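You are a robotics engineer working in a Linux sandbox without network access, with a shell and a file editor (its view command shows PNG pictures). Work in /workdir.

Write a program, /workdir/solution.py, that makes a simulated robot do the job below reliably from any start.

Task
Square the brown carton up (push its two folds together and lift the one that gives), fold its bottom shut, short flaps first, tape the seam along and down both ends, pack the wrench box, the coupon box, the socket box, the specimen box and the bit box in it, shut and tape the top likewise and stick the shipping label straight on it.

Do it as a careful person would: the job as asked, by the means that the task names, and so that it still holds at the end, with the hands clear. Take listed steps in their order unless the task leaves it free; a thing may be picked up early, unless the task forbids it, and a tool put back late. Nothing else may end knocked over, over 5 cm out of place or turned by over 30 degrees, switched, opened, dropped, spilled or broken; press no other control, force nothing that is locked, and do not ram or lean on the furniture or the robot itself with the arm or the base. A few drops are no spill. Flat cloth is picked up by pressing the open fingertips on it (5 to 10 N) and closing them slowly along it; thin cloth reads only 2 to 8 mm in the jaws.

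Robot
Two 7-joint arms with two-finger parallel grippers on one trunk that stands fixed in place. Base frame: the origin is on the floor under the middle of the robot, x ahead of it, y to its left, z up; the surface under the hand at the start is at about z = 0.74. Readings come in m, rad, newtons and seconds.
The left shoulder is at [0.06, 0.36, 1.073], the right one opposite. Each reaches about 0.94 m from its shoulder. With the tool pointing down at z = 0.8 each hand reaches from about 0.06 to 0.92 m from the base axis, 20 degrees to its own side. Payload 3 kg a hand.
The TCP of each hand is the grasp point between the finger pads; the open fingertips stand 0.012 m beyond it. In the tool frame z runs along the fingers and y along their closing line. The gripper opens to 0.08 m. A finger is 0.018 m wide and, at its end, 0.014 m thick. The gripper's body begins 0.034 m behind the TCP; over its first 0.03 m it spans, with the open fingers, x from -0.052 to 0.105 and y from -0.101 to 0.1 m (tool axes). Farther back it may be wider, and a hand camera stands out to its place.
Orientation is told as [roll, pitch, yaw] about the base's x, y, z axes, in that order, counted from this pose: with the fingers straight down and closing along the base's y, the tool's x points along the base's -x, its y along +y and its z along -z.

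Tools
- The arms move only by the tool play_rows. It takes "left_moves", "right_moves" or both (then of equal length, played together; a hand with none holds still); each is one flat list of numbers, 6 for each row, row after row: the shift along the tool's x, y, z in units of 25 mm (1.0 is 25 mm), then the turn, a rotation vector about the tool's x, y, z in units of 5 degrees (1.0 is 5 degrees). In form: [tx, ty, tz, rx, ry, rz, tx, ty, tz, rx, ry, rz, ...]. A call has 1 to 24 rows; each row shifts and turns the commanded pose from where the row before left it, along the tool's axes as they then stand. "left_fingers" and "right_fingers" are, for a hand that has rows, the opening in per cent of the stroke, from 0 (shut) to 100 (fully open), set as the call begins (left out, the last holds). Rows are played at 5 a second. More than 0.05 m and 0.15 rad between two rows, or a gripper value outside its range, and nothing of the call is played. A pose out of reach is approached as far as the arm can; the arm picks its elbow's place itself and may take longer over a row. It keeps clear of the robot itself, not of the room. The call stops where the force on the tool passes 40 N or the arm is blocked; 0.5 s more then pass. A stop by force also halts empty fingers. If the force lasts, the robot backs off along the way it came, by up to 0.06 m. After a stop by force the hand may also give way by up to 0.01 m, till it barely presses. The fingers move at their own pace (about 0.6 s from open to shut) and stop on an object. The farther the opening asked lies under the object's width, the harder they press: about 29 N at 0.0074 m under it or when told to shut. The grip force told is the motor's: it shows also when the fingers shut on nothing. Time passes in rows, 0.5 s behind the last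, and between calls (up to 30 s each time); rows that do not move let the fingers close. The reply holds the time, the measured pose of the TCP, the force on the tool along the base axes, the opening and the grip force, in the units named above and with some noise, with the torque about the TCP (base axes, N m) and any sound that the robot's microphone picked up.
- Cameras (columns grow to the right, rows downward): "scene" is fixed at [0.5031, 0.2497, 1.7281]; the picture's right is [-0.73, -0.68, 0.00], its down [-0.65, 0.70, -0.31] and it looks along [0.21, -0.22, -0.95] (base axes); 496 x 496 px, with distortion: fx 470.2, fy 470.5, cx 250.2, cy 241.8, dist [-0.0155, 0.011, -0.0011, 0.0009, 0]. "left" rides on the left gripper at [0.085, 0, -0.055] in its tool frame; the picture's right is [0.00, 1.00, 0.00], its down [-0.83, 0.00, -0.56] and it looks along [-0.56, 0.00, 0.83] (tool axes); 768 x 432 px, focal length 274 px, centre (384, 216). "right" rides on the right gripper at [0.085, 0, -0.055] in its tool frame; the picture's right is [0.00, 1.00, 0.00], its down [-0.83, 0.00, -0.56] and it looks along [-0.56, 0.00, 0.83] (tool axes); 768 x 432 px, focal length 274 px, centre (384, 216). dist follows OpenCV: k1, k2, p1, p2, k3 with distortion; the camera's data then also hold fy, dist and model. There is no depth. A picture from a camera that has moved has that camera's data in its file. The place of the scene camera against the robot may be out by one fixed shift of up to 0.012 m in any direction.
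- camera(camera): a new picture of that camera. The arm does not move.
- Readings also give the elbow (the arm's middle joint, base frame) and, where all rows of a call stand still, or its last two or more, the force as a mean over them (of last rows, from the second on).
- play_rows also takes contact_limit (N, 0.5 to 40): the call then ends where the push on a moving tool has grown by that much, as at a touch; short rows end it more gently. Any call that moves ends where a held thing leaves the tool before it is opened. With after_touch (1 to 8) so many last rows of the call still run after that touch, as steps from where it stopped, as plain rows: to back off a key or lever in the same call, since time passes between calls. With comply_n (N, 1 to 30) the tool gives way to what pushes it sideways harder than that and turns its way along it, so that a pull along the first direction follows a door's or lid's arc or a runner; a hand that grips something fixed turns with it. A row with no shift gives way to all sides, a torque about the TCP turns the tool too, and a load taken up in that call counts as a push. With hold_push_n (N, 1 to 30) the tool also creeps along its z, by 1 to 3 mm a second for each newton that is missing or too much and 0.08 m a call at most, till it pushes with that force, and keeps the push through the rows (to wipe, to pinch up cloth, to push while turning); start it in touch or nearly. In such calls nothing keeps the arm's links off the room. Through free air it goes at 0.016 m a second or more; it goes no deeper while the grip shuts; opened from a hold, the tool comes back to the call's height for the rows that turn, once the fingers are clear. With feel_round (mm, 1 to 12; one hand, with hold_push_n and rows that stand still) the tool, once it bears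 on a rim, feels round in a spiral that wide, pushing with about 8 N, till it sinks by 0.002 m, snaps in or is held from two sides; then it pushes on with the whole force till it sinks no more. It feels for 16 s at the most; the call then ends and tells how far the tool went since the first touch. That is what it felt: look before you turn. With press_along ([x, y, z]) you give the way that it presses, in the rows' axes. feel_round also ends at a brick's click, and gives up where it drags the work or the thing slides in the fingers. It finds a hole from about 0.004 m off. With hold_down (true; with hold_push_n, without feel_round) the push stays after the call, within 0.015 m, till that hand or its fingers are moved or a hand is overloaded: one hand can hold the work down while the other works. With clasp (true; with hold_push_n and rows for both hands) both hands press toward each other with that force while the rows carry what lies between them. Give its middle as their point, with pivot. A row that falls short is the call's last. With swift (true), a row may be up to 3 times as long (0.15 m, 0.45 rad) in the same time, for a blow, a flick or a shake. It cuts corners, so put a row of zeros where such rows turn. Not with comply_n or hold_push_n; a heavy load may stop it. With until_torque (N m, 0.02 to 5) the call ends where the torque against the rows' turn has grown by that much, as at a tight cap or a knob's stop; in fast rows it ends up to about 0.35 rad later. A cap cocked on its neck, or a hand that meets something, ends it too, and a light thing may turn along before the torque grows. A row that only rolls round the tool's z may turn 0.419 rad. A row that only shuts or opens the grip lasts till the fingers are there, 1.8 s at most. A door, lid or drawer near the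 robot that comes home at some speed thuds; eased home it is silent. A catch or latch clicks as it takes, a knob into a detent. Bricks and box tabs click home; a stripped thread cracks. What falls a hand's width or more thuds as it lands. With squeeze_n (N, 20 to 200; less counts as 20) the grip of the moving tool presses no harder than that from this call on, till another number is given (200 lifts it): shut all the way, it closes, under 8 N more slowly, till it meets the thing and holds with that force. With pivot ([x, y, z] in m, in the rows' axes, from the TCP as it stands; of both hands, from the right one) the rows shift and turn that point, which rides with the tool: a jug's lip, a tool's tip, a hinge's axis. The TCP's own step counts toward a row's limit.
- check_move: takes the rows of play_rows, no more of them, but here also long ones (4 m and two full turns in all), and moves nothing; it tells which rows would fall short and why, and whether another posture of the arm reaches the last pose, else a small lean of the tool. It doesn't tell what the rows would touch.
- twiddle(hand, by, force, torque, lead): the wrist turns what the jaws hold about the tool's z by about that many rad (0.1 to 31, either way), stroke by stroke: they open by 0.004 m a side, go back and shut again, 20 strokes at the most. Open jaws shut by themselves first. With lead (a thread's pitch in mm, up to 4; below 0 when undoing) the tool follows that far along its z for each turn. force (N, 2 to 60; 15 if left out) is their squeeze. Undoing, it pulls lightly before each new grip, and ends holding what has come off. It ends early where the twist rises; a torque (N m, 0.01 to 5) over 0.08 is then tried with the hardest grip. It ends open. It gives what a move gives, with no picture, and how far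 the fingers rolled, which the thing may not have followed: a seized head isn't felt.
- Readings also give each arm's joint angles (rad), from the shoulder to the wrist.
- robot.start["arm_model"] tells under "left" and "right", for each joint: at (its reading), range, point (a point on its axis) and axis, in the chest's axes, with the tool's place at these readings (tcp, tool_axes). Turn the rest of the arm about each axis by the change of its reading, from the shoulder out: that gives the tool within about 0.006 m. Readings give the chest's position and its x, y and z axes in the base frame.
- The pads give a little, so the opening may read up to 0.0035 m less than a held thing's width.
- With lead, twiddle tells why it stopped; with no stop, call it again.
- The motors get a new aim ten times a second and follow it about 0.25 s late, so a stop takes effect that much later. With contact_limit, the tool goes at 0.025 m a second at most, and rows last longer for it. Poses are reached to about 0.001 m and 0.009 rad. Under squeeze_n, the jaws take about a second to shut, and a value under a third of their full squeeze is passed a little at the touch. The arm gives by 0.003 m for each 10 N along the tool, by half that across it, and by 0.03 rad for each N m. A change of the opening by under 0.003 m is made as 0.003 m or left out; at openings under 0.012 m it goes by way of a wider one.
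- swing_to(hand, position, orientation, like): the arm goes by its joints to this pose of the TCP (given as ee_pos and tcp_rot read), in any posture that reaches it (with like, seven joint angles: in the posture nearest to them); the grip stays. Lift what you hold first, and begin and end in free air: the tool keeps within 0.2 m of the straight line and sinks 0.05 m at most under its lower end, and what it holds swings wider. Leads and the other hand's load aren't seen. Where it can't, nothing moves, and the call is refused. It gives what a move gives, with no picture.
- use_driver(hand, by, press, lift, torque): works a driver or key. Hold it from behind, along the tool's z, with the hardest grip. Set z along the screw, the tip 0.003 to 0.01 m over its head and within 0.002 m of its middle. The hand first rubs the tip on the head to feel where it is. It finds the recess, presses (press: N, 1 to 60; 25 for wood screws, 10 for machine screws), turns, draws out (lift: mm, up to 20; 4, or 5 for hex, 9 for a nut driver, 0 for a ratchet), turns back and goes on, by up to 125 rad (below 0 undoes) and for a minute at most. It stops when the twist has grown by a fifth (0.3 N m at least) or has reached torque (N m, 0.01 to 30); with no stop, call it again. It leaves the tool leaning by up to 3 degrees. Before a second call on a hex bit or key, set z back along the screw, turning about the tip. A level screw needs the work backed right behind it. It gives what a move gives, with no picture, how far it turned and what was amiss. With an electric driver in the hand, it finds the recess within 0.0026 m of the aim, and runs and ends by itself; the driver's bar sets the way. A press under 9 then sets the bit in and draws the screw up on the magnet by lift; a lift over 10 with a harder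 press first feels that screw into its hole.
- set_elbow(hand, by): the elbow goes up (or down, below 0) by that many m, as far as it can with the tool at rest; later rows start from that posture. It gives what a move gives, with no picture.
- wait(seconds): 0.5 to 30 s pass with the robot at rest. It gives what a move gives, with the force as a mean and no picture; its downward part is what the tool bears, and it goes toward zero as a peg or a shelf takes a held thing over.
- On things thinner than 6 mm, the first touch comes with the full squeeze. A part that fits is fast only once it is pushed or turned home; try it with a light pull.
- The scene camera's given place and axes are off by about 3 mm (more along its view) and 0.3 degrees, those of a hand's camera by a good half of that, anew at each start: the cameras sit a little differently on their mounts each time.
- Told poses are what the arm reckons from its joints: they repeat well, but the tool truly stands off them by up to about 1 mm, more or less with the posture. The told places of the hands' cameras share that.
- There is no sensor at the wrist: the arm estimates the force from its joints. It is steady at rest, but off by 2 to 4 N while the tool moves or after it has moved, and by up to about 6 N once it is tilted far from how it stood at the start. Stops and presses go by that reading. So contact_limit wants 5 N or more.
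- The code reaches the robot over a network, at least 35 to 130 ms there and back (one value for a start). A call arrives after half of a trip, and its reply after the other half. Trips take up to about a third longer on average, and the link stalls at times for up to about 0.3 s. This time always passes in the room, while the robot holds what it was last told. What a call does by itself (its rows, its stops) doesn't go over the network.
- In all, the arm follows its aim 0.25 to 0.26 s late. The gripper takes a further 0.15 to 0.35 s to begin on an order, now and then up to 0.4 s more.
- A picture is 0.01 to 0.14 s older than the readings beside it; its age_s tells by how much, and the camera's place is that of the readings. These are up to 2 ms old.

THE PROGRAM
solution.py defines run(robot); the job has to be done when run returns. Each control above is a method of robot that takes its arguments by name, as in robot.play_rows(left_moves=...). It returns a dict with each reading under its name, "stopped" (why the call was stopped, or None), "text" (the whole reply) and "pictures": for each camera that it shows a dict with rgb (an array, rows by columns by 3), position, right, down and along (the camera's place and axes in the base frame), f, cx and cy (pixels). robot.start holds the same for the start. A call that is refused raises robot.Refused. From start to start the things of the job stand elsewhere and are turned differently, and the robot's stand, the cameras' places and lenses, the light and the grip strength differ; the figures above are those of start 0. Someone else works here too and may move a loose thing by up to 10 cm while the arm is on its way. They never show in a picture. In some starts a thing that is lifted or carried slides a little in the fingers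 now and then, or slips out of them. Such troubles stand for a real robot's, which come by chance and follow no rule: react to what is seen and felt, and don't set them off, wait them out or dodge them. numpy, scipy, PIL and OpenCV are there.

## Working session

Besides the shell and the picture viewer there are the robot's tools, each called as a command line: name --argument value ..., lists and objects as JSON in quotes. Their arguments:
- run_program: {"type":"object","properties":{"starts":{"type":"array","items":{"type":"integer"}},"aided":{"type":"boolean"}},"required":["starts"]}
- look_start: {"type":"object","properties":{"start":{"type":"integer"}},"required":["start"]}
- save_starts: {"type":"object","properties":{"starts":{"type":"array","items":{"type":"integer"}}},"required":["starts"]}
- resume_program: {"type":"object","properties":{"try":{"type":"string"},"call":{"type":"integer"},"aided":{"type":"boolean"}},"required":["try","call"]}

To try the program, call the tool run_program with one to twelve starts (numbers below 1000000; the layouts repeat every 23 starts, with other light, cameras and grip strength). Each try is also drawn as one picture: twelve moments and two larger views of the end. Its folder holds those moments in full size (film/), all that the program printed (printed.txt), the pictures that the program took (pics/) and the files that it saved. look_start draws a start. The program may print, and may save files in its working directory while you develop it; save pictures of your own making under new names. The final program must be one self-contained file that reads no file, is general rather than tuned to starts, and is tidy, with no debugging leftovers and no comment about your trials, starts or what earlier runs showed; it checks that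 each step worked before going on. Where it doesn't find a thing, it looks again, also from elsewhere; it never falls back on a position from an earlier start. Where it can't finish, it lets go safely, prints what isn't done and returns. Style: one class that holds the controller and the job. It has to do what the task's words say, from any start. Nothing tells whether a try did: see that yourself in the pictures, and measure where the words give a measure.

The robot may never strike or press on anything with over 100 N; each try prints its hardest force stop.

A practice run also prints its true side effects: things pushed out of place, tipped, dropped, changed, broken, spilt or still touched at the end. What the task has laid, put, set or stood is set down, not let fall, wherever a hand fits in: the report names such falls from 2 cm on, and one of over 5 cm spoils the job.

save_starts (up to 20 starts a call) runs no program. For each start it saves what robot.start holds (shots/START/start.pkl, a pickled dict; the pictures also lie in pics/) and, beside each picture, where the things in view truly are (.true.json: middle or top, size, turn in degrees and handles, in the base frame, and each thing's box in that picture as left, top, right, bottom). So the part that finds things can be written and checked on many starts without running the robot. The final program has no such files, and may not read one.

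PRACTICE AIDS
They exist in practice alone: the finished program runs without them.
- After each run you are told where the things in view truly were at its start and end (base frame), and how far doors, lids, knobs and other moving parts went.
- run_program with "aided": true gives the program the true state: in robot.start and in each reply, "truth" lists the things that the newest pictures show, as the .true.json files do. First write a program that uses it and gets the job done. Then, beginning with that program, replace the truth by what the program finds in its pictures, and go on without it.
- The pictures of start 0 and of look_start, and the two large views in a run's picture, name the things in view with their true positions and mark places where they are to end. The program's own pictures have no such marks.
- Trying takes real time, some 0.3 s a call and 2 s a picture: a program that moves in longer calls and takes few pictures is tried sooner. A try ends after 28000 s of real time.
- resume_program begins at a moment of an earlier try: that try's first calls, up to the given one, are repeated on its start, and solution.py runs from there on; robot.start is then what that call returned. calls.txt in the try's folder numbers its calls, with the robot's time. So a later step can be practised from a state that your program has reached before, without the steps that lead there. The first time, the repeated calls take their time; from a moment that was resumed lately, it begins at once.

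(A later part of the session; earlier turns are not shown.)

```bash
cd /workdir && sed -n 1100,1690p solution.py
```

```text
        self.turn_toward(grip, 0.15, fingers=OPEN)
        self.go(RIGHT, grip, step=0.02, settle=1, contact_limit=10)
        self.set_fingers(RIGHT, 0)
        if self.gap(RIGHT) < 0.001:
            raise RuntimeError("the fingers missed the tape gun")
        goal = IN_THE_CLEAR @ shift(0, -0.075 * side)
        way = [grip, *map(holding, self.way_round_carton(frame)), holding(goal)]
        self.go(RIGHT, *(shift(z=0.05) @ pose for pose in way), holding(goal, 20), holding(goal, 45),
                step=0.015, settle=2)
        self.set_fingers(RIGHT, OPEN)

    def drag_gun(self, frame):
        """Press on the roll and draw the gun round the carton into the clear."""
        spots = [frame, *self.way_round_carton(frame), IN_THE_CLEAR]
        poses = self.poking([apply(spot, (0, 0, ROLL_TOP)) for spot in spots])
        self.turn_toward(poses[0], 0.22, fingers=0.02)
        self.go(RIGHT, shift(z=0.025) @ poses[0], contact_limit=10)
        if not self.touch(RIGHT, shift(z=-0.01) @ poses[0]):
            raise RuntimeError("the fingers missed the tape gun")
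        sunk = shift(z=self.told[RIGHT][2, 3] - poses[0][2, 3] - 0.004)
        self.go(RIGHT, *(sunk @ pose for pose in poses), step=0.012, settle=2)

    def handle_grip(self, x, yaw):
        """The hand pointing down at the handle, turned by that much against the gun."""
        spot = apply(self.gun, (x, HANDLE_Y, GUN_HEIGHT))
        return shift(*spot) @ turn(Z, yaw_of(self.gun) + yaw) @ CAMERA_BEHIND

    def turn_gun(self, rest):
        """Lift the gun and lay it down again with its handle toward the robot."""
        grip = self.handle_grip(-0.202 if rest == PLATE_UP else -0.18,
                                0 if -100 < yaw_of(self.gun) < 130 else 180)
        goal = IN_THE_CLEAR @ GUN_RESTS[rest] @ np.linalg.inv(self.gun) @ grip
        self.turn_toward(grip, 0.2, fingers=0.06)
        self.grip_handle(grip)
        self.go_by(RIGHT, 0, 0, 0.15, step=0.02)
        self.turn_toward(goal, 0.05, height=0.92, step=0.02)
        self.touch(RIGHT, shift(z=-0.001) @ goal)
        self.set_fingers(RIGHT, 0.06)

    def swing_gun(self):
        """Hang the gun loosely by its handle's end, turn it round and lay it on its plate."""
        def laying(angle):
            sin, cos = sin_cos(angle)
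            spot = shift(ROLLER - length * sin, HANDLE_Y, TABLE + length * cos + 0.03 * sin)
            return IN_THE_CLEAR @ GUN_RESTS[PLATE_DOWN] @ spot @ turn(Y, -20) @ aim(-Z, X)

        length = ROLLER - HANDLE_ENDS[0] - 0.014
        grip = self.handle_grip(ROLLER - length, 0)
        self.turn_toward(grip, 0.2, fingers=0.06)
        self.grip_handle(grip)
        self.set_fingers(RIGHT, self.gap(RIGHT) - 0.002)
        self.go(RIGHT, shift(0.15, 0, 0.34) @ grip, step=0.015, settle=5)
        self.turn_toward(laying(5), 0.04, step=0.02)
        self.go(RIGHT, *map(laying, sweep(5, 90, 4)), step=0.012, settle=2)
        self.set_fingers(RIGHT, 0.06)

    def find_fallen_gun(self):
        for lookout in LOOKOUTS:
            self.turn_toward(lookout, 0, fingers=OPEN)
            self.attempt(self.unwind, RIGHT, ELBOW_UP)
            view = self.look(RIGHT)
            roll, match = find_roll([view])
            if match > 0.2:
                above = shift(z=1.02) @ place(roll[0, 3], min(roll[1, 3] - 0.1, -0.3), 50)
                self.go(RIGHT, self.reachable(RIGHT, above @ CAMERA_BEHIND), settle=2)
                found = self.see_fallen_gun([view, self.look(RIGHT)])
                if found:
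                    return found
        raise RuntimeError("the tape gun is not to be seen")

    def recover_gun(self):
        """Look for a fallen gun and take the next step toward holding it again."""
        self.leave_seam()
        frame, rest = self.find_fallen_gun()
        handy = (self.gun_home, IN_THE_CLEAR @ GUN_RESTS[PLATE_DOWN])
        if any(near(self.gun, spot, 0.08, 30) for spot in handy):
            self.find_gun()
            self.take_gun()
        elif rest not in (PLATE_DOWN, PLATE_UP):
            self.right_gun(frame, rest)
        elif not near(frame, IN_THE_CLEAR, 0.07, 180):
            self.drag_gun(frame)
        elif rest == PLATE_UP and abs(yaw_of(frame)) < 30:
            self.swing_gun()
        else:
            self.turn_gun(rest)

    def put_gun_back(self):
        """Lay the gun where it was taken, getting it back first if it has fallen."""
        for _ in range(10):
            if not self.has_gun():
                self.withdraw(RIGHT)
                self.attempt(self.recover_gun)
            if self.has_gun():
                self.attempt(self.lay_gun_down)
            if self.gun_home is None:
                return
        self.withdraw(RIGHT)
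        raise RuntimeError("could not put the tape gun back")

    @staticmethod
    def gun_pose(x, y, z, lean, longer=0.0):
        """The hand that holds the gun upright with its roller at this point."""
        gun = shift(x, y, z) @ turn(Y, lean) @ aim(-Y, -Z)
        return gun @ shift(-longer, 0, -GUN_HEIGHT) @ GUN_GRIP

    def find_taped_carton(self, face):
        """Look at the carton from both sides, once it is back in the gun's reach."""
        self.flank(face + 0.14)
        views = self.find_carton(taped_shape(face))
        far_end = self.carton @ self.gun_pose(GUN_END + 0.01, 0, face - 0.062, FAR_LEAN)
        if self.within_reach(RIGHT, far_end):
            return views
        grip = shift(z=face - 0.023)
        self.turn_over(OUTER_W, self.carton @ grip, face - 0.013, (0, 0), ((0, 1), (47, 47)),
                       WORKPLACE @ grip)
        self.carton = WORKPLACE
        self.flank(face + 0.14)
        return self.find_carton(taped_shape(face))

    def is_taped(self, face):
        """Tell whether tape, more orange than the card, lies along the seam and down both ends."""
        def shows_tape(view, frame, side):
            tape, card = (sample(view, view["colours"], patch(frame, (-0.006, 0.006), ys, 0))
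                          for ys in (np.sort([0.002 * side, 0.012 * side]),
                                     np.sort([0.04 * side, 0.06 * side])))
            tints = [np.median(colours @ (0, 1, -1)) for colours in (tape, card) if len(colours)]
            return len(tints) < 2 or tints[0] - tints[1] > 0.13

        views = self.find_taped_carton(face)
        spots = [(view, self.carton @ shift(x, 0, face), side)
                 for view, side in zip(views, (1, -1)) for x in np.linspace(-0.09, 0.09, 5)]
        corners = {LEFT: shift(-0.13, 0.1, face + 0.1) @ turn(Z, 45),
                   RIGHT: shift(0.12, -0.11, face + 0.07) @ turn(Z, -135)}
        self.move({hand: [self.reachable(hand, self.carton @ corner @ CAMERA_OUTSIDE)]
                   for hand, corner in corners.items()}, settle=2)
        for hand, yaw in ((LEFT, 180), (RIGHT, 0)):
            view = self.look(hand)
            frame = fit(taped_shape(face), [view], self.carton, 0.015, 3)[0]
            end = frame @ turn(Z, yaw) @ shift(OUTER_L, 0, face) @ turn(Y, 90)
            spots += [(view, end @ shift(down), -1) for down in (0.025, 0.035)]
        self.flank(face + 0.14)
        return all(shows_tape(*spot) for spot in spots)

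    def roll(self, face, points, step=0.006):
        """Lead the roller through points (x, z, lean) of the seam; return how far the arm gives."""
        self.go(RIGHT, *(self.carton @ self.gun_pose(x, 0, face + z, lean, self.gun_longer)
                         for x, z, lean in points), step=step, swing=3, settle=2)
        return difference(self.told[RIGHT], self.pose(RIGHT))[0]

    def feel(self, face, point, inward):
        """Press the roller in at a point till the arm gives; return the depth and the give."""
        def press(depth):
            return self.roll(face, [point + depth * inward[[0, 2, 1]]], 0.004) @ inward

        free = press(-0.005)
        for depth in (0.002, 0.005, 0.008, 0.011):
            give = free - press(depth)
            if give > 0.0017:
                break
        return depth, give

    def start_strip(self, face):
        """Roll tape up the far end and onto the seam.

        The gun twists in the fingers if the roller catches on an edge, so it goes round the
        edges with clearance, and how far the roller stands out is felt on the top. On a wall
        the grip yields as well, so the hand closes in all the way to keep the roller pressed,
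        the farther the weaker the grip is.
        """
        self.fetch_gun(face)
        self.gun_longer = 0.0
        wall = GUN_END - np.interp(self.reading["right_grasp_force"], (24, 32), (0.016, 0.009))
        self.roll(face, [(GUN_END + 0.014, -0.062, FAR_LEAN)], 0.025)
        self.roll(face, [(wall, -0.062, FAR_LEAN)])
        self.roll(face, [(wall - 0.006, z, FAR_LEAN) for z in (0, ROLLER + 0.002)], 0.004)
        depth, give = self.feel(face, (OUTER_L - 0.008, ROLLER, FAR_LEAN), -Z)
        if give < 0.001:
            raise RuntimeError("the gun's roller does not meet the carton")
        self.gun_longer = give - depth
        self.roll(face, [(OUTER_L - 0.012, ON_TOP, FAR_LEAN), (OUTER_L - 0.06, ON_TOP, 0)])
        if self.gap(RIGHT) > HANDLE_WIDTH + 0.005:
            raise RuntimeError("the gun has twisted in the fingers")

    def finish_strip(self, face):
        """With the left hand beside the seam, roll on and down the near end, and tear off.

        As long as the roller still bears on the top, the end is nearer than it was seen.
        """
        hold = self.carton @ self.on_long_flap(face, 90, 0.025, 45, 0.006)
        self.go_by(LEFT, 0, 0, 0.03)
        self.go(LEFT, self.carton @ shift(-0.06, 0.14, face + 0.08) @ turn(Z, 45) @ CAMERA_OUTSIDE)
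        self.go(LEFT, shift(0, 0.03, 0.03) @ hold, shift(z=0.01) @ hold, fingers=OPEN)
        self.go(LEFT, hold, step=0.005, settle=1)
        self.roll(face, [(0, ON_TOP, -5), (-0.055, ON_TOP, -20), (-HALF_L, ON_TOP, -35)])
        self.roll(face, [(0.003 - GUN_END, ROLLER - 0.004, -45), (-0.003 - GUN_END, 0.002, -55)], 0.004)
        for _ in range(4):
            self.roll(face, [(-0.005 - GUN_END, -0.008, -65)], 0.004)
            if self.reading["right_contact_force"][2] < 7:
                break
            self.carton = self.carton @ shift(-0.006)
        depth, _ = self.feel(face, (-GUN_END, -0.012, -65), X)
        wall = depth - GUN_END
        self.roll(face, [(wall + 0.001, -0.03, -65), (wall + 0.002, -0.065, -65)])
        tearing = [(-GUN_END - 0.012 * k, 0.002 * k - 0.065, 5 * k - 65) for k in range(1, 10)]
        self.roll(face, tearing, 0.012)

    def press_again(self, hold):
        """Renew the left hand's press on the flaps, which a stop lets off."""
        self.go_by(LEFT, 0, 0, 0.012, settle=3)
        self.told[LEFT] = self.pose(LEFT)
        self.go(LEFT, hold, step=0.005, settle=2)

    def tape_seam(self, face):
        """Tape the seam that the left hand holds shut; lay another strip if one falls short."""
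        for _ in range(12):
            self.go(RIGHT, self.carton @ shift(0.04, -0.2, face + 0.1) @ mirror(CAMERA_OUTSIDE),
                    fingers=OPEN, settle=2)
            self.search("the carton held shut", HANDS,
                        lambda views: self.see_held_carton(views, face), movers=[RIGHT])
            hold = self.told[LEFT]
            if self.gun_home is not None or not self.attempt(self.start_strip, face):
                self.put_gun_back()
                self.press_again(hold)
                continue
            self.attempt(self.finish_strip, face)
            self.go_by(LEFT, 0, 0, 0.02)
            self.go_by(LEFT, 0, 0.1, 0.08)
            self.attempt(self.put_gun_back)
            if self.is_taped(face):
                return
            self.hold_shut(face)
        raise RuntimeError("the tape does not cover the seam and both ends")

    # Packing

    def splay_long_flaps(self):
        def pose(angle, radius, tilt, press):
            return self.on_long_flap(TOP_FACE, angle, radius, tilt, press, inside=True)

        self.go_both(self.carton, [pose(0, 0.11, 15, -0.01)], fingers=0.05, settle=1)
        self.go_both(self.carton, [pose(0, 0.07, 15, -0.01), pose(0, 0.055, 15, -0.004)], step=0.015)
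        self.go_both(self.carton, [pose(-angle, 0.055 + angle / 14000, 15 + angle / 9, 0.002)
                                   for angle in sweep(0, 140, 7.5)])
        self.wait(10)
        self.go_both(self.carton, [pose(-angle, 0.045, 25, -0.002) for angle in sweep(140, 70, 10)])
        self.spread(0.03, 0.1)

    def obstacles(self, *without):
        """Points on what stands round the boxes."""
        return np.vstack([
            self.clutter(*without),
            patch(self.carton, (-HALF_L, HALF_L), (HALF_W, HALF_W + FLAP), TOP_FACE),
            *(patch(self.carton, (x, x), (-HALF_W, HALF_W), z)
              for x in (-OUTER_L, OUTER_L) for z in np.arange(0.76, 0.92, 0.01))])

    def grasps(self, name, *ignored):
        """The grasps of a box that the hand can reach and bring into the carton."""
        frame, (length, width, height) = self.boxes[name]
        things = self.obstacles(name, *ignored)
        things = things[np.hypot(*(things[:, :2] - frame[:2, 3]).T) < 0.2]
        grasps = []
        for quarter, lean, slack, offset in itertools.product(
                range(4), range(-30, 31, 5), (0.018, 0.01), (0, -0.015, 0.015)):
            across, along = (length, width) if quarter % 2 else (width, length)
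            pose = (frame @ turn(Z, 90 * quarter) @ shift(offset, 0, TABLE + height - 0.012)
                    @ turn(Y, lean) @ aim(-Z, X) @ shift(z=-TIP))
            camera_side = (yaw_of(frame) + 90 * quarter + 90) % 360 - 90
            if (across < 0.064 and 0 <= camera_side <= 235
                    and 0.012 < abs(BOXES[name][2][0]) - offset < 0.051
                    and apply(pose, (0.11, 0, -0.046))[2] > TABLE + 0.012
                    and self.within_reach(LEFT, shift(z=0.05) @ pose)
                    and self.within_reach(LEFT, pose)):
                free = self.hand_room(pose, across + slack, things)
                merit = min(free, 0.008) + 0.3 * slack - 0.0001 * abs(lean) - 0.2 * abs(offset)
                dip = (along / 2 + abs(offset)) * sin_cos(abs(lean))[0]
                grasps.append({"merit": merit, "free": free, "pose": pose, "width": across,
                               "opening": across + slack, "offset": offset, "dip": dip})
        return grasps

    def plan_grasp(self, name, *ignored):
        """The grasp that leaves the hand the most room, here and in the carton."""
        grasps = self.grasps(name, *ignored)
        if not grasps:
            raise RuntimeError(f"the {name} box is out of reach")
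        return max(grasps, key=lambda grasp: grasp["merit"])

    def find_box(self, name):
        """Place the named box and the others that are in view."""
        def see(views):
            for other in self.boxes:
                top = self.box_top(other)
                if other != name and len(sample(views[0], views[0]["free"], top)) > 0.9 * len(top):
                    self.see_box(views, other)
            return self.see_box(views, name)

        self.search(f"the {name} box", [LEFT], see)

    def hover(self, name):
        pose = self.plan_grasp(name)["pose"]
        self.go(LEFT, *(self.reachable(LEFT, shift(z=z) @ pose) for z in (0.13, 0.1)),
                fingers=OPEN, settle=2)
        self.find_box(name)

    def grip_box(self, name, grasp):
        self.go(LEFT, self.reachable(LEFT, shift(z=0.07) @ grasp["pose"]),
                shift(z=0.035) @ grasp["pose"], fingers=grasp["opening"], settle=2)
        self.go(LEFT, grasp["pose"], step=0.01, settle=1, contact_limit=10)
        self.set_fingers(LEFT, 0)
        if not self.holds(LEFT, grasp["width"]):
            raise RuntimeError(f"the fingers missed the {name} box")
        self.go_by(LEFT, 0, 0, 0.05, step=0.015)

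    def set_box_down(self, grasp, pose):
        self.go(LEFT, shift(z=0.05) @ pose, shift(z=0.012) @ pose)
        self.go(LEFT, pose, step=0.004, settle=1)
        self.set_fingers(LEFT, grasp["opening"])
        self.go(LEFT, shift(z=0.05) @ pose, self.reachable(LEFT, shift(z=0.12) @ pose))

    def roomiest(self, name, pose, steps):
        """The step after which a box, and the hand that has this pose on it, have the most room."""
        (frame, size), things = self.boxes[name], self.obstacles(name)
        block = [(np.negative(size) / 2, (size[0] / 2, size[1] / 2, 1))]
        return max(steps, key=lambda step: min(room(step @ frame, block, things),
                                               self.hand_room(step @ pose, OPEN, things)))

    def make_room(self, name):
        """Move the neighbour that is most in the way of a box to a free spot."""
        def gain(other):
            if other == name:
                return self.plan_grasp(name)["free"] + 0.002
            return min(self.plan_grasp(name, other)["free"], self.plan_grasp(other)["free"])

        neighbour = max(filter(self.grasps, self.boxes), key=gain)
        if neighbour == name:
            return
        self.hover(neighbour)
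        grasp, (frame, size) = self.plan_grasp(neighbour), self.boxes[neighbour]
        step = self.roomiest(neighbour, grasp["pose"], [
            shift(x - frame[0, 3], y - frame[1, 3])
            for x in np.arange(0.63, 0.82, 0.02) for y in np.arange(0.22, 0.37, 0.02)])
        self.grip_box(neighbour, grasp)
        self.set_box_down(grasp, step @ grasp["pose"])
        self.boxes[neighbour] = step @ frame, size
        self.hover(name)

    def draw_in(self, name):
        """Press one fingertip on a box that lies too far off for a grasp, and drag it nearer."""
        frame, size = self.boxes[name]
        spot = min(self.box_top(name, 0.014), key=lambda point: np.linalg.norm(point - SHOULDER[LEFT]))
        out = np.degrees(np.arctan2(*(spot - SHOULDER[LEFT])[1::-1]))
        hand = turn(Z, out + 30) @ turn(Y, -52) @ aim(-Z, X)
        pose = shift(*spot) @ hand @ shift(FINGER_HALF, -(OPEN + FINGER_THICK) / 2, -TIP)
        pose = self.reachable(LEFT, pose)
        step = self.roomiest(name, pose, [shift(-0.06, y) for y in (0.02, 0.05, -0.01)])
        self.go(LEFT, shift(z=1.0) @ BESIDE, shift(-0.08, 0, 0.1) @ pose, shift(z=0.01) @ pose,
                fingers=OPEN, settle=2)
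        self.go(LEFT, shift(z=-0.007) @ pose, step=0.004, settle=1)
        self.go(LEFT, step @ self.told[LEFT], step=0.008, settle=1)
        self.go_by(LEFT, 0, 0, 0.15)
        self.boxes[name] = step @ frame, size

    def lower_into_carton(self, name, grasp):
        """Bring the box as far down as the hand fits in."""
        x, side, floor = BOXES[name][2]
        under = self.boxes[name][1][2] + grasp["dip"]
        y = side * (HALF_W - grasp["width"] / 2 - 0.028)
        spot = self.carton @ shift(x, y) @ aim(-Z, -np.sign(x) * X) @ shift(grasp["offset"])
        carry, release = max(0.9, 0.868 + under), max(0.807, floor + under + 0.003)
        self.go(LEFT, self.reachable(LEFT, shift(z=0.08) @ self.told[LEFT]), shift(z=carry) @ BESIDE,
                shift(0, 0.21, carry) @ spot, shift(z=carry) @ spot, settle=1)
        self.go(LEFT, shift(z=release + 0.02) @ spot, step=0.025)
        self.go(LEFT, shift(z=release) @ spot, step=0.005, settle=1)
        if not self.holds(LEFT, grasp["width"]):
            raise RuntimeError(f"the {name} box is not in the fingers")

    def leave_carton(self):
        """Take the left hand up out of the carton and over to the boxes."""
        self.go_by(LEFT, 0, 0, max(0.92 - self.told[LEFT][2, 3], 0))
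        self.go_by(LEFT, 0, max(0.16 - self.told[LEFT][1, 3], 0), 0)
        self.go(LEFT, shift(z=0.92) @ BESIDE)

    def pack_box(self, name):
        if not self.grasps(name):
            self.draw_in(name)
            return
        self.hover(name)
        if self.plan_grasp(name)["free"] < 0.003:
            self.make_room(name)
        grasp = self.plan_grasp(name)
        self.grip_box(name, grasp)
        if self.attempt(self.lower_into_carton, name, grasp):
            self.set_fingers(LEFT, grasp["width"] + 0.008)
            del self.boxes[name]
        elif self.holds(LEFT, grasp["width"]):
            self.leave_carton()
            self.set_box_down(grasp, grasp["pose"])

    def lies_in_carton(self, name):
        """Look down into the carton for the colour of a box."""
        self.go(LEFT, shift(z=1.0) @ BESIDE, self.carton @ shift(0, -0.02, 1.0) @ self.leaning(-15),
                fingers=OPEN, settle=2)
        view = self.look(LEFT)
        inside = patch(self.carton, (-0.1, 0.1), (-0.07, 0.07), 0.78)
        self.go(LEFT, shift(z=1.0) @ BESIDE)
        return np.count_nonzero(sample(view, likeness(view, BOXES[name][1]), inside) > 90) > 10

    def pack(self):
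        self.work_carton(self.splay_long_flaps, 1.03,
                         carton_shape(TOP_FACE, 0, 0),
                         *(carton_shape(TOP_FACE, 0, long) for long in (-86, (-86, 0), (0, -86))))
        self.go_by(RIGHT, -0.05, -0.16, 0)
        self.go_by(LEFT, 0, 0.12, -0.04)
        for name in BOXES:
            for _ in range(7):
                if not self.attempt(self.pack_box, name):
                    self.withdraw(LEFT)
                self.leave_carton()
                if name not in self.boxes:
                    break
                self.go(LEFT, OVERLOOK, fingers=OPEN, settle=2)
                if not self.attempt(self.find_box, name) and self.lies_in_carton(name):
                    del self.boxes[name]
                    break
            else:
                raise RuntimeError(f"could not pack the {name} box")
        self.go_by(LEFT, 0, 0, 0.1)

    # The top

    def shut_top(self):
        """Fold the short flaps, then the long ones, and leave the left hand holding both down."""
        def short(end, angle, radius, press=0.0):
            tips = [(0, end * (OPEN / 2 + offset), TIP) for offset in (0, FINGER_THICK)]
            hinge = np.array([end * HALF_L, 0.035, TOP_FACE - 2 * BOARD])
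            pose = self.on_flap(hinge, end * X, angle, radius, CAMERA_OUTSIDE, tips, press)
            return self.carton @ pose

        def right_long(angle, radius, tilt, press=0.0):
            pose = self.on_long_flap(TOP_FACE, angle, radius, tilt, press)
            return self.carton @ shift(0.07) @ mirror(pose)

        def left_long(angle, radius, tilt, press=0.0):
            hand = turn(X, -tilt) @ turn(Y, -18) @ CAMERA_BEHIND
            tips = [(x, 0.03, TIP) for x in (-FINGER_HALF, FINGER_HALF)]
            hinge = np.array([-0.07, HALF_W, TOP_FACE - BOARD])
            return self.carton @ self.on_flap(hinge, Y, angle, radius, hand, tips, press)

        self.flank(1.03)
        self.find_carton(carton_shape(TOP_FACE, 0, -86))
        steady = self.carton @ mirror(shift(0, 0.083, TOP_FACE - 0.0085) @ self.leaning(25)
                                      @ shift(-FINGER_HALF, 0, -TIP))
        self.go(RIGHT, shift(z=0.06) @ steady, shift(z=0.015) @ steady, fingers=0.016)
        self.go(RIGHT, steady, step=0.004, settle=1)
        self.go(LEFT, short(-1, 0, 0.11, -0.01), short(-1, 0, 0.05, -0.01), fingers=OPEN)
        self.go(LEFT, *(short(-1, angle, np.interp(angle, (0, 90, 122), (0.05, 0.038, 0.046)))
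                        for angle in sweep(0, 123)))
        self.wait(10)
        self.go(LEFT, *(short(-1, angle, 0.04) for angle in sweep(120, 60, 10)),
                short(-1, 0, 0.11), short(1, 0, 0.11, -0.01), short(1, 0, 0.06, -0.01))
        self.go(LEFT, *(short(1, angle, 0.06 - 0.002 * angle / 90, 0.002 * angle / 90)
                        for angle in sweep(0, 90, 5)), step=0.01, settle=1)

        self.go_by(RIGHT, 0, -0.03, 0.04)
        self.go_by(RIGHT, 0, -0.09, 0)
        self.go(RIGHT, right_long(-75, 0.11, 38), fingers=0.025)
        self.go(RIGHT, right_long(-94, 0.095, 38), right_long(-97, 0.066, 38), step=0.015)
        self.go(RIGHT, *(right_long(angle, np.interp(angle, (-90, 0, 90), (0.063, 0.055, 0.048)),
                                    np.interp(angle, (-80, -55, 30), (38, 48, 40)),
                                    0.004 * max(angle, 0) / 90)
                         for angle in sweep(-97, 90, 7.5)), settle=1)

        self.go_by(LEFT, 0, 0, 0.04, step=0.015)
        self.go_by(LEFT, 0, 0.16, 0.04)
        self.go(LEFT, left_long(-90, 0.115, 45, -0.05), fingers=0.06)
        self.go(LEFT, left_long(-103, 0.11, 45), left_long(-103, 0.06, 45), step=0.015)
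        self.go(LEFT, *(left_long(angle, np.interp(angle, (-100, 0, 90), (0.06, 0.052, 0.045)),
                                  np.interp(angle, (-60, 70), (45, 0)), 0.004 * max(angle, 0) / 90)
                        for angle in sweep(-103, 90, 7.5)), left_long(90, 0.045, 0, 0.007), settle=1)
        self.go_by(RIGHT, 0, -0.01, 0.03)
        self.go_by(RIGHT, 0, -0.12, 0.08)

    # The label

    def take_label(self):
        """Pinch the label's free end and peel it off the feeder.

        The lower finger swings the end up about the feeder's edge. The hand draws back as it
        closes, so that the finger follows that arc and does not shove the label in.
        """
        def pinch(depth):
            hinge = self.label @ shift(LABEL_FREE - LABEL_HALF[0], 0, LABEL_HEIGHT)
            return hinge @ LABEL_PINCH @ shift(z=depth)

        self.go(RIGHT, self.reachable(RIGHT, shift(-0.05, 0.03, 0.1) @ pinch(-0.015)),
                fingers=OPEN, settle=2)
        self.search("the label", [RIGHT], self.see_label)
        self.go(RIGHT, pinch(-0.05), fingers=0.068)
        self.go(RIGHT, pinch(-0.004), step=0.01, settle=1, contact_limit=10)
        for angle in (54, 45, 36, 27, 19, 11, 0):
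            sin, cos = sin_cos(angle)
            self.go(RIGHT, pinch(LABEL_DEPTH + 0.003 * sin - LABEL_FREE * cos), step=0.002, settle=1,
                    fingers=2 * LABEL_FREE * sin)
        self.wait(1)
        self.go_by(RIGHT, 0.008, 0, 0.06, step=0.01)
        self.go_by(RIGHT, -0.04, 0, 0.08, settle=2)
        if self.see_label([self.look(RIGHT)]):
            raise RuntimeError("the label is still on the feeder")

    def lay_label(self, spot):
        """Touch the label's far end down, press the rest after it and lever the finger off its glue."""
        def laying(angle):
            sin, cos = sin_cos(angle)
            reach = 2 * LABEL_HALF[0] - LABEL_DEPTH - np.interp(angle, (9, 50), (0.005, 0))
            return spot @ shift(LABEL_HALF[0] - reach * cos, 0, reach * sin) @ LABEL_PINCH

        first = laying(LABEL_PITCH + 5)
        self.go(RIGHT, shift(z=0.05) @ first, fingers=0, settle=3)
        self.go(RIGHT, shift(z=0.004) @ first, step=0.012)
        self.go(RIGHT, *map(laying, sweep(LABEL_PITCH + 5, 20, 10)), step=0.005, settle=1)
        self.touch(RIGHT, laying(3))
        self.go_by(RIGHT, 0, 0, -0.003, step=0.002, settle=10)
        self.go_by(RIGHT, 0.004, 0, 0.004, fingers=0.014, settle=4)
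        self.go(RIGHT, spot @ shift(-0.07, 0, 0.025) @ LABEL_PINCH, step=0.003)
        self.go_by(RIGHT, 0, 0, 0.05, settle=2)

    def see_laid_label(self, views):
        frame, matches = fit(label_shape(TOP_FACE - 0.002), views, self.carton, 0.06, 30,
                             [(label_shape(TOP_FACE - 0.002, 0.002), WHITE)])
        if np.all(matches > (0.2, 0.3)):
            self.label = frame
            return True
        return False

    def stick_label(self):
        self.go_by(LEFT, 0, 0.15, 0)
        for _ in range(3):
            if self.attempt(self.take_label):
                break
            self.withdraw(RIGHT)
        else:
            raise RuntimeError("could not take the label")
        for _ in range(5):
            self.attempt(self.lay_label, self.carton @ shift(0, 0.037, TOP_FACE - 0.0015))
            if self.attempt(self.search, "the label on the carton", [RIGHT], self.see_laid_label):
                break
        else:
            raise RuntimeError("the label does not stay on the carton")
        for x in (0.035, 0, -0.035):
            dab = self.label @ shift(x, 0, TOP_FACE + TIP) @ turn(Y, -10) @ CAMERA_BEHIND
            self.go(RIGHT, shift(z=0.02) @ dab, fingers=0.02)
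            self.go(RIGHT, shift(z=-0.004) @ dab, step=0.005, settle=3)
            self.go(RIGHT, shift(z=0.02) @ dab)
        self.go_by(RIGHT, 0, -0.1, 0.12)
        self.flank(1.0)
        self.find_carton(taped_shape(TOP_FACE))
        self.search("the label on the carton", HANDS, self.see_laid_label)
        if not near(self.label, self.carton, 0.06, 5):
            raise RuntimeError("the label is askew")

    # The job

    def do_job(self):
        steps = [("find the things", self.survey),
                 ("square the carton up", self.square_up),
                 ("shut the bottom", self.shut_bottom),
                 ("tape the bottom", self.tape_seam, BOTTOM_FACE),
                 ("turn the carton upright", self.turn_upright),
                 ("pack the boxes", self.pack),
                 ("shut the top", self.shut_top),
                 ("tape the top", self.tape_seam, TOP_FACE),
                 ("stick the label on", self.stick_label)]
        while steps and self.attempt(*steps[0][1:]):
            del steps[0]
        if self.has_gun():
            self.attempt(self.put_gun_back)
        for hand in HANDS:
            self.attempt(self.withdraw, hand)
        undone = [what for what, *_ in steps]
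        if self.gun_home is not None:
            undone.append("put the tape gun back")
        print("Not done: " + ", ".join(undone) if undone else "The job is done.")


def run(robot):
    Packer(robot).do_job()
```

```bash
cd /workdir && cp solution.py tmp/solution_114.py && rm -rf tmp/src_114 && cp -r src tmp/src_114
```

```text
(no output)
```

run_program --starts '[161,162,163,164,165,166,167,168,169,170,171,172]'

```text
start 161: the program ran to its end; ended at 747 s after 349 calls; force stops 0; side effects: none; picture: runs/114_start161/film.png
truly, at the start (base frame, m): brown carton middle [0.681, -0.005, 0.742], turned -91.0 degrees; wrench box middle [0.759, 0.342, 0.751], turned -6.0 degrees; brown carton inside top [0.639, -0.004, 0.818], turned -91.0 degrees; coupon box middle [0.698, 0.168, 0.752], turned -103.0 degrees; socket box middle [0.621, 0.214, 0.756], turned -81.0 degrees; specimen box middle [0.769, 0.22, 0.755], turned -82.0 degrees; bit box middle [0.856, 0.149, 0.754], turned -96.0 degrees; shipping label middle [0.939, -0.351, 0.815], turned -96.0 degrees; brown carton back bottom flap middle [0.593, -0.154, 0.751], turned to 0.0 degrees (shut 90.0, open 0.0); brown carton right bottom flap middle [0.597, -0.184, 0.744], turned to -0.0 degrees (shut 90.0, open 0.0); brown carton back wall middle [0.679, -0.155, 0.751], turned to 178.0 degrees (shut 90.0, open 0.0); brown carton front bottom flap middle [0.595, -0.004, 0.742], turned to 0.0 degrees (shut 90.0, open 0.0); brown carton left bottom flap middle [0.599, 0.026, 0.748], turned to 0.0 degrees (shut 90.0, open 0.0); brown carton back top flap middle [0.766, -0.156, 0.751], turned to 0.0 degrees (shut 90.0, open 0.0); brown carton left wall middle [0.682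, 0.025, 0.748], turned to 2.0 degrees (shut 90.0, open 0.0); red tape gun middle [0.739, -0.422, 0.769], turned 26.0 degrees
truly, at the end (base frame, m): brown carton middle [0.665, 0.015, 0.79], turned 1.0 degrees; shipping label middle [0.663, -0.026, 0.84], turned -89.0 degrees; brown carton back top flap middle [0.67, -0.101, 0.838], turned to 89.8 degrees (shut 90.0, open 0.0); brown carton front top flap middle [0.666, -0.024, 0.838], turned to 90.0 degrees (shut 90.0, open 0.0); brown carton back wall middle [0.671, -0.139, 0.79], turned to 91.1 degrees (shut 90.0, open 0.0); brown carton left top flap middle [0.599, -0.063, 0.834], turned to 89.7 degrees (shut 90.0, open 0.0); brown carton right top flap middle [0.736, -0.062, 0.834], turned to 89.7 degrees (shut 90.0, open 0.0); brown carton left wall middle [0.561, -0.065, 0.79], turned to 88.9 degrees (shut 90.0, open 0.0); brown carton right wall middle [0.775, -0.06, 0.79], turned to 88.9 degrees (shut 90.0, open 0.0); red tape gun middle [0.746, -0.422, 0.769], turned 25.0 degrees; label feeder middle [0.971, -0.354, 0.777], turned -96.0 degrees
truly, parts that move: brown carton back bottom flap turns from 90 (shut) to 0 (open) degrees: 0 at the start, -2.2 to 90.4 on the way, 90 at the end; brown carton right bottom flap turns from 90 (shut) to 0 (open) degrees: -0 at the start, -0 to 150.6 on the way, 89.7 at the end; brown carton back wall turns from 90 (shut) to 0 (open) degrees: 178 at the start, 45 to 178 on the way, 91.1 at the end; brown carton front bottom flap turns from 90 (shut) to 0 (open) degrees: 0 at the start, 0 to 90.4 on the way, 90 at the end; brown carton left bottom flap turns from 90 (shut) to 0 (open) degrees: 0 at the start, 0 to 152.6 on the way, 89.7 at the end; brown carton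 back top flap turns from 90 (shut) to 0 (open) degrees: 0 at the start, -143.3 to 90.1 on the way, 89.8 at the end; brown carton left wall turns from 90 (shut) to 0 (open) degrees: 2 at the start, 2 to 92.7 on the way, 88.9 at the end; brown carton left top flap turns from 90 (shut) to 0 (open) degrees: 0 at the start, 0 to 114.4 on the way, 89.7 at the end
The job is done.

start 162: the program ran to its end; ended at 740 s after 334 calls; force stops 0; side effects: none; picture: runs/114_start162/film.png
truly, at the start (base frame, m): brown carton middle [0.737, -0.024, 0.742], turned -96.0 degrees; wrench box middle [0.685, 0.309, 0.751], turned -6.0 degrees; brown carton inside top [0.695, -0.02, 0.818], turned -96.0 degrees; coupon box middle [0.706, 0.167, 0.752], turned -84.0 degrees; socket box middle [0.604, 0.187, 0.756], turned -60.0 degrees; specimen box middle [0.796, 0.221, 0.755], turned -93.0 degrees; bit box middle [0.884, 0.154, 0.754], turned -110.0 degrees; shipping label middle [0.898, -0.281, 0.815], turned -98.0 degrees; brown carton back bottom flap middle [0.636, -0.164, 0.751], turned to 0.0 degrees (shut 90.0, open 0.0); brown carton back wall middle [0.722, -0.173, 0.751], turned to 178.0 degrees (shut 90.0, open 0.0); brown carton back top flap middle [0.808, -0.182, 0.751], turned to 0.0 degrees (shut 90.0, open 0.0); brown carton left bottom flap middle [0.658, 0.014, 0.748], turned to 0.0 degrees (shut 90.0, open 0.0); brown carton front bottom flap middle [0.651, -0.015, 0.742], turned to 0.0 degrees (shut 90.0, open 0.0); brown carton left wall middle [0.74, 0.006, 0.748], turned to 2.0 degrees (shut 90.0, open 0.0); red tape gun middle [0.78, -0.484, 0.769], turned 2.0 degrees
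truly, at the end (base frame, m): brown carton middle [0.672, 0.016, 0.79], turned 2.0 degrees; shipping label middle [0.671, -0.022, 0.84], turned -89.0 degrees; brown carton back top flap middle [0.677, -0.1, 0.838], turned to 90.1 degrees (shut 90.0, open 0.0); brown carton front top flap middle [0.673, -0.022, 0.838], turned to 90.2 degrees (shut 90.0, open 0.0); brown carton back wall middle [0.679, -0.138, 0.79], turned to 90.7 degrees (shut 90.0, open 0.0); brown carton left top flap middle [0.607, -0.063, 0.834], turned to 89.9 degrees (shut 90.0, open 0.0); brown carton right top flap middle [0.744, -0.059, 0.834], turned to 89.8 degrees (shut 90.0, open 0.0); brown carton left wall middle [0.569, -0.065, 0.79], turned to 89.3 degrees (shut 90.0, open 0.0); brown carton right wall middle [0.782, -0.058, 0.79], turned to 89.3 degrees (shut 90.0, open 0.0); label feeder middle [0.931, -0.285, 0.777], turned -98.0 degrees; red tape gun middle [0.784, -0.491, 0.769], turned 2.0 degrees; leaflet middle [1.072, 0.064, 0.873], turned -99.0 degrees
truly, parts that move: brown carton back bottom flap turns from 90 (shut) to 0 (open) degrees: 0 at the start, -2.2 to 90.4 on the way, 90 at the end; brown carton back wall turns from 90 (shut) to 0 (open) degrees: 178 at the start, 45 to 178 on the way, 90.7 at the end; brown carton back top flap turns from 90 (shut) to 0 (open) degrees: 0 at the start, -143.6 to 90.3 on the way, 90.1 at the end; brown carton left bottom flap turns from 90 (shut) to 0 (open) degrees: 0 at the start, 0 to 150.9 on the way, 89.7 at the end; brown carton front bottom flap turns from 90 (shut) to 0 (open) degrees: 0 at the start, 0 to 90.4 on the way, 90 at the end; brown carton left wall turns from 90 (shut) to 0 (open) degrees: 2 at the start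, 2 to 93.9 on the way, 89.3 at the end; brown carton front top flap turns from 90 (shut) to 0 (open) degrees: 0 at the start, -141.4 to 90.3 on the way, 90.2 at the end; brown carton left top flap turns from 90 (shut) to 0 (open) degrees: 0 at the start, 0 to 115.2 on the way, 89.9 at the end
The job is done.

start 163: the program ran to its end; ended at 815 s after 366 calls; force stops 0; side effects: none; picture: runs/114_start163/film.png
truly, at the start (base frame, m): brown carton middle [0.676, -0.018, 0.742], turned -89.0 degrees; wrench box middle [0.793, 0.32, 0.751], turned -2.0 degrees; brown carton inside top [0.634, -0.019, 0.818], turned -89.0 degrees; coupon box middle [0.707, 0.199, 0.752], turned -85.0 degrees; socket box middle [0.605, 0.168, 0.756], turned -106.0 degrees; specimen box middle [0.782, 0.198, 0.755], turned -104.0 degrees; bit box middle [0.899, 0.223, 0.754], turned -78.0 degrees; shipping label middle [0.863, -0.309, 0.815], turned -90.0 degrees; brown carton back bottom flap middle [0.594, -0.17, 0.751], turned to 0.0 degrees (shut 90.0, open 0.0); brown carton back wall middle [0.68, -0.168, 0.751], turned to 178.0 degrees (shut 90.0, open 0.0); brown carton front bottom flap middle [0.59, -0.02, 0.742], turned to 0.0 degrees (shut 90.0, open 0.0); brown carton left bottom flap middle [0.593, 0.01, 0.748], turned to 0.0 degrees (shut 90.0, open 0.0); brown carton left wall middle [0.676, 0.012, 0.748], turned to 2.0 degrees (shut 90.0, open 0.0); brown carton back top flap middle [0.766, -0.166, 0.751], turned to 0.0 degrees (shut 90.0, open 0.0); brown carton front top flap middle [0.763, -0.016, 0.742], turned to 0.0 degrees (shut 90.0, open 0.0); brown carton left top flap middle [0.758, 0.014, 0.748], turned to 0.0 degrees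 (shut 90.0, open 0.0)
truly, at the end (base frame, m): brown carton middle [0.665, 0.016, 0.79], turned 3.0 degrees; shipping label middle [0.665, -0.025, 0.84], turned -87.0 degrees; brown carton back top flap middle [0.676, -0.099, 0.838], turned to 89.9 degrees (shut 90.0, open 0.0); brown carton front top flap middle [0.667, -0.022, 0.838], turned to 90.0 degrees (shut 90.0, open 0.0); brown carton back wall middle [0.677, -0.137, 0.79], turned to 92.0 degrees (shut 90.0, open 0.0); brown carton right top flap middle [0.74, -0.059, 0.834], turned to 89.7 degrees (shut 90.0, open 0.0); brown carton left top flap middle [0.603, -0.063, 0.834], turned to 89.7 degrees (shut 90.0, open 0.0); brown carton right wall middle [0.778, -0.056, 0.79], turned to 88.0 degrees (shut 90.0, open 0.0); brown carton left wall middle [0.565, -0.066, 0.79], turned to 88.0 degrees (shut 90.0, open 0.0); label feeder middle [0.896, -0.308, 0.777], turned -90.0 degrees; red tape gun middle [0.776, -0.502, 0.769], turned 5.0 degrees; leaflet middle [1.078, 0.019, 0.873], turned -83.0 degrees
truly, parts that move: brown carton back bottom flap turns from 90 (shut) to 0 (open) degrees: 0 at the start, -2.2 to 90.4 on the way, 90 at the end; brown carton back wall turns from 90 (shut) to 0 (open) degrees: 178 at the start, 45 to 178 on the way, 92 at the end; brown carton front bottom flap turns from 90 (shut) to 0 (open) degrees: 0 at the start, 0 to 90.4 on the way, 90 at the end; brown carton left bottom flap turns from 90 (shut) to 0 (open) degrees: 0 at the start, 0 to 153.3 on the way, 89.7 at the end; brown carton left wall turns from 90 (shut) to 0 (open) degrees: 2 at the start, 2 to 96.2 on the way, 88 at the end; brown carton back top flap turns from 90 (shut) to 0 (open) degrees: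 0 at the start, -142.7 to 90.2 on the way, 89.9 at the end; brown carton front top flap turns from 90 (shut) to 0 (open) degrees: 0 at the start, -143.7 to 90.1 on the way, 90 at the end; brown carton left top flap turns from 90 (shut) to 0 (open) degrees: 0 at the start, 0 to 114.9 on the way, 89.7 at the end
Trouble in start_strip: the gun has slid in the fingers
The job is done.

start 164: the program ran to its end; ended at 749 s after 344 calls; force stops 0; side effects: none; picture: runs/114_start164/film.png
truly, at the start (base frame, m): brown carton middle [0.662, 0.001, 0.742], turned -89.0 degrees; wrench box middle [0.759, 0.273, 0.751], turned 1.0 degrees; brown carton inside top [0.62, 0.0, 0.818], turned -89.0 degrees; coupon box middle [0.714, 0.175, 0.752], turned -77.0 degrees; socket box middle [0.638, 0.181, 0.756], turned -87.0 degrees; specimen box middle [0.794, 0.185, 0.755], turned -90.0 degrees; bit box middle [0.89, 0.154, 0.754], turned -86.0 degrees; shipping label middle [0.882, -0.305, 0.815], turned -117.0 degrees; brown carton back bottom flap middle [0.579, -0.151, 0.751], turned to 0.0 degrees (shut 90.0, open 0.0); brown carton back wall middle [0.665, -0.149, 0.751], turned to 178.0 degrees (shut 90.0, open 0.0); brown carton left bottom flap middle [0.578, 0.029, 0.748], turned to 0.0 degrees (shut 90.0, open 0.0); brown carton back top flap middle [0.752, -0.147, 0.751], turned to 0.0 degrees (shut 90.0, open 0.0); brown carton left wall middle [0.661, 0.031, 0.748], turned to 2.0 degrees (shut 90.0, open 0.0); brown carton front bottom flap middle [0.575, -0.001, 0.742], turned to 0.0 degrees (shut 90.0, open 0.0); brown carton left top flap middle [0.743, 0.033, 0.748], turned to 0.0 degrees (shut 90.0, open 0.0); brown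 carton front top flap middle [0.748, 0.003, 0.742], turned to 0.0 degrees (shut 90.0, open 0.0)
truly, at the end (base frame, m): brown carton middle [0.666, 0.008, 0.79], turned 3.0 degrees; shipping label middle [0.666, -0.031, 0.84], turned -87.0 degrees; brown carton front top flap middle [0.668, -0.03, 0.838], turned to 90.0 degrees (shut 90.0, open 0.0); brown carton back top flap middle [0.678, -0.107, 0.838], turned to 89.9 degrees (shut 90.0, open 0.0); brown carton back wall middle [0.68, -0.145, 0.79], turned to 92.6 degrees (shut 90.0, open 0.0); brown carton left top flap middle [0.604, -0.07, 0.834], turned to 89.7 degrees (shut 90.0, open 0.0); brown carton right top flap middle [0.741, -0.066, 0.834], turned to 89.7 degrees (shut 90.0, open 0.0); brown carton left wall middle [0.566, -0.074, 0.79], turned to 87.4 degrees (shut 90.0, open 0.0); brown carton right wall middle [0.78, -0.063, 0.79], turned to 87.4 degrees (shut 90.0, open 0.0); label feeder middle [0.911, -0.32, 0.777], turned -117.0 degrees; red tape gun middle [0.785, -0.494, 0.769], turned 15.0 degrees
truly, parts that move: brown carton back bottom flap turns from 90 (shut) to 0 (open) degrees: 0 at the start, -2.2 to 90.3 on the way, 90 at the end; brown carton back wall turns from 90 (shut) to 0 (open) degrees: 178 at the start, 45 to 178 on the way, 92.6 at the end; brown carton left bottom flap turns from 90 (shut) to 0 (open) degrees: 0 at the start, 0 to 153.5 on the way, 89.7 at the end; brown carton back top flap turns from 90 (shut) to 0 (open) degrees: 0 at the start, -142.3 to 90.1 on the way, 89.9 at the end; brown carton left wall turns from 90 (shut) to 0 (open) degrees: 2 at the start, 2 to 95.9 on the way, 87.4 at the end; brown carton front bottom flap turns from 90 (shut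) to 0 (open) degrees: 0 at the start, 0 to 90.4 on the way, 90 at the end; brown carton left top flap turns from 90 (shut) to 0 (open) degrees: 0 at the start, 0 to 113.8 on the way, 89.7 at the end; brown carton front top flap turns from 90 (shut) to 0 (open) degrees: 0 at the start, -142.5 to 90.1 on the way, 90 at the end
The job is done.

start 165: the program ran to its end; ended at 762 s after 341 calls; force stops 0; side effects: none; picture: runs/114_start165/film.png
truly, at the start (base frame, m): brown carton middle [0.717, -0.027, 0.742], turned -96.0 degrees; wrench box middle [0.71, 0.318, 0.751], turned 29.0 degrees; brown carton inside top [0.675, -0.023, 0.818], turned -96.0 degrees; coupon box middle [0.7, 0.163, 0.752], turned -99.0 degrees; socket box middle [0.597, 0.169, 0.756], turned -92.0 degrees; specimen box middle [0.789, 0.174, 0.755], turned -96.0 degrees; bit box middle [0.867, 0.165, 0.754], turned -54.0 degrees; shipping label middle [0.958, -0.336, 0.815], turned -86.0 degrees; brown carton back bottom flap middle [0.615, -0.167, 0.751], turned to 0.0 degrees (shut 90.0, open 0.0); brown carton back wall middle [0.701, -0.176, 0.751], turned to 178.0 degrees (shut 90.0, open 0.0); brown carton back top flap middle [0.787, -0.185, 0.751], turned to 0.0 degrees (shut 90.0, open 0.0); brown carton left bottom flap middle [0.638, 0.011, 0.748], turned to 0.0 degrees (shut 90.0, open 0.0); brown carton front bottom flap middle [0.631, -0.018, 0.742], turned to 0.0 degrees (shut 90.0, open 0.0); brown carton left wall middle [0.72, 0.003, 0.748], turned to 2.0 degrees (shut 90.0, open 0.0); brown carton front top flap middle [0.803, -0.036, 0.742], turned to 0.0 degrees (shut 90.0, open 0.0); brown carton left top flap middle [0.802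, -0.006, 0.748], turned to 0.0 degrees (shut 90.0, open 0.0)
truly, at the end (base frame, m): brown carton middle [0.666, 0.019, 0.79], turned 2.0 degrees; shipping label middle [0.666, -0.021, 0.84], turned -89.0 degrees; brown carton back top flap middle [0.675, -0.096, 0.838], turned to 89.9 degrees (shut 90.0, open 0.0); brown carton front top flap middle [0.667, -0.019, 0.838], turned to 90.0 degrees (shut 90.0, open 0.0); brown carton back wall middle [0.676, -0.134, 0.79], turned to 92.2 degrees (shut 90.0, open 0.0); brown carton left top flap middle [0.602, -0.058, 0.834], turned to 89.7 degrees (shut 90.0, open 0.0); brown carton right top flap middle [0.74, -0.057, 0.834], turned to 89.7 degrees (shut 90.0, open 0.0); brown carton left wall middle [0.564, -0.061, 0.79], turned to 87.8 degrees (shut 90.0, open 0.0); brown carton right wall middle [0.778, -0.054, 0.79], turned to 87.8 degrees (shut 90.0, open 0.0); leaflet middle [1.03, 0.022, 0.873], turned -86.0 degrees; label feeder middle [0.991, -0.334, 0.777], turned -86.0 degrees; red tape gun middle [0.796, -0.521, 0.769], turned -8.0 degrees
truly, parts that move: brown carton back bottom flap turns from 90 (shut) to 0 (open) degrees: 0 at the start, -2.2 to 90.4 on the way, 90 at the end; brown carton back wall turns from 90 (shut) to 0 (open) degrees: 178 at the start, 45 to 178 on the way, 92.2 at the end; brown carton back top flap turns from 90 (shut) to 0 (open) degrees: 0 at the start, -142.6 to 90.1 on the way, 89.9 at the end; brown carton left bottom flap turns from 90 (shut) to 0 (open) degrees: 0 at the start, 0 to 153.5 on the way, 89.7 at the end; brown carton front bottom flap turns from 90 (shut) to 0 (open) degrees: 0 at the start, 0 to 90.4 on the way, 90 at the end; brown carton left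 wall turns from 90 (shut) to 0 (open) degrees: 2 at the start, 2 to 94.9 on the way, 87.8 at the end; brown carton front top flap turns from 90 (shut) to 0 (open) degrees: 0 at the start, -142.9 to 90.1 on the way, 90 at the end; brown carton left top flap turns from 90 (shut) to 0 (open) degrees: 0 at the start, 0 to 114.5 on the way, 89.7 at the end
The job is done.

start 166: the program ran to its end; ended at 755 s after 346 calls; force stops 0; side effects: none; picture: runs/114_start166/film.png
truly, at the start (base frame, m): brown carton middle [0.705, -0.013, 0.742], turned -102.0 degrees; wrench box middle [0.825, 0.312, 0.751], turned -19.0 degrees; brown carton inside top [0.664, -0.004, 0.818], turned -102.0 degrees; coupon box middle [0.706, 0.184, 0.752], turned -81.0 degrees; socket box middle [0.621, 0.253, 0.756], turned -85.0 degrees; specimen box middle [0.772, 0.208, 0.755], turned -93.0 degrees; bit box middle [0.861, 0.204, 0.754], turned -105.0 degrees; shipping label middle [0.908, -0.29, 0.815], turned -90.0 degrees; brown carton back wall middle [0.675, -0.16, 0.751], turned to 178.0 degrees (shut 90.0, open 0.0); brown carton right bottom flap middle [0.588, -0.173, 0.744], turned to -0.0 degrees (shut 90.0, open 0.0); brown carton back bottom flap middle [0.59, -0.142, 0.751], turned to 0.0 degrees (shut 90.0, open 0.0); brown carton back top flap middle [0.76, -0.177, 0.751], turned to 0.0 degrees (shut 90.0, open 0.0); brown carton left bottom flap middle [0.63, 0.033, 0.748], turned to 0.0 degrees (shut 90.0, open 0.0); brown carton front bottom flap middle [0.621, 0.005, 0.742], turned to 0.0 degrees (shut 90.0, open 0.0); brown carton front top flap middle [0.79, -0.03, 0.742], turned to 0.0 degrees (shut 90.0, open 0.0); brown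 carton left wall middle [0.711, 0.017, 0.748], turned to 2.0 degrees (shut 90.0, open 0.0)
truly, at the end (base frame, m): brown carton middle [0.667, 0.017, 0.79], turned 3.0 degrees; shipping label middle [0.67, -0.022, 0.84], turned -87.0 degrees; brown carton back top flap middle [0.679, -0.098, 0.838], turned to 89.8 degrees (shut 90.0, open 0.0); brown carton front top flap middle [0.669, -0.021, 0.838], turned to 90.0 degrees (shut 90.0, open 0.0); brown carton back wall middle [0.682, -0.136, 0.79], turned to 92.2 degrees (shut 90.0, open 0.0); brown carton left top flap middle [0.606, -0.062, 0.834], turned to 89.7 degrees (shut 90.0, open 0.0); brown carton right top flap middle [0.743, -0.057, 0.834], turned to 89.7 degrees (shut 90.0, open 0.0); brown carton left wall middle [0.568, -0.066, 0.79], turned to 87.8 degrees (shut 90.0, open 0.0); brown carton right wall middle [0.781, -0.053, 0.79], turned to 87.8 degrees (shut 90.0, open 0.0); label feeder middle [0.941, -0.29, 0.777], turned -90.0 degrees; red tape gun middle [0.762, -0.514, 0.769], turned 17.0 degrees; leaflet middle [1.023, 0.064, 0.873], turned -89.0 degrees
truly, parts that move: brown carton back wall turns from 90 (shut) to 0 (open) degrees: 178 at the start, 45 to 178 on the way, 92.2 at the end; brown carton right bottom flap turns from 90 (shut) to 0 (open) degrees: -0 at the start, -0 to 156.1 on the way, 89.7 at the end; brown carton back bottom flap turns from 90 (shut) to 0 (open) degrees: 0 at the start, -2.2 to 90.4 on the way, 90 at the end; brown carton back top flap turns from 90 (shut) to 0 (open) degrees: 0 at the start, -144.9 to 90 on the way, 89.8 at the end; brown carton left bottom flap turns from 90 (shut) to 0 (open) degrees: 0 at the start, 0 to 152.5 on the way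, 89.7 at the end; brown carton front bottom flap turns from 90 (shut) to 0 (open) degrees: 0 at the start, 0 to 90.4 on the way, 90 at the end; brown carton front top flap turns from 90 (shut) to 0 (open) degrees: 0 at the start, -140.6 to 90 on the way, 90 at the end; brown carton left wall turns from 90 (shut) to 0 (open) degrees: 2 at the start, 2 to 91.4 on the way, 87.8 at the end
The job is done.

start 167: the program ran to its end; ended at 756 s after 348 calls; force stops 0; side effects: none; picture: runs/114_start167/film.png
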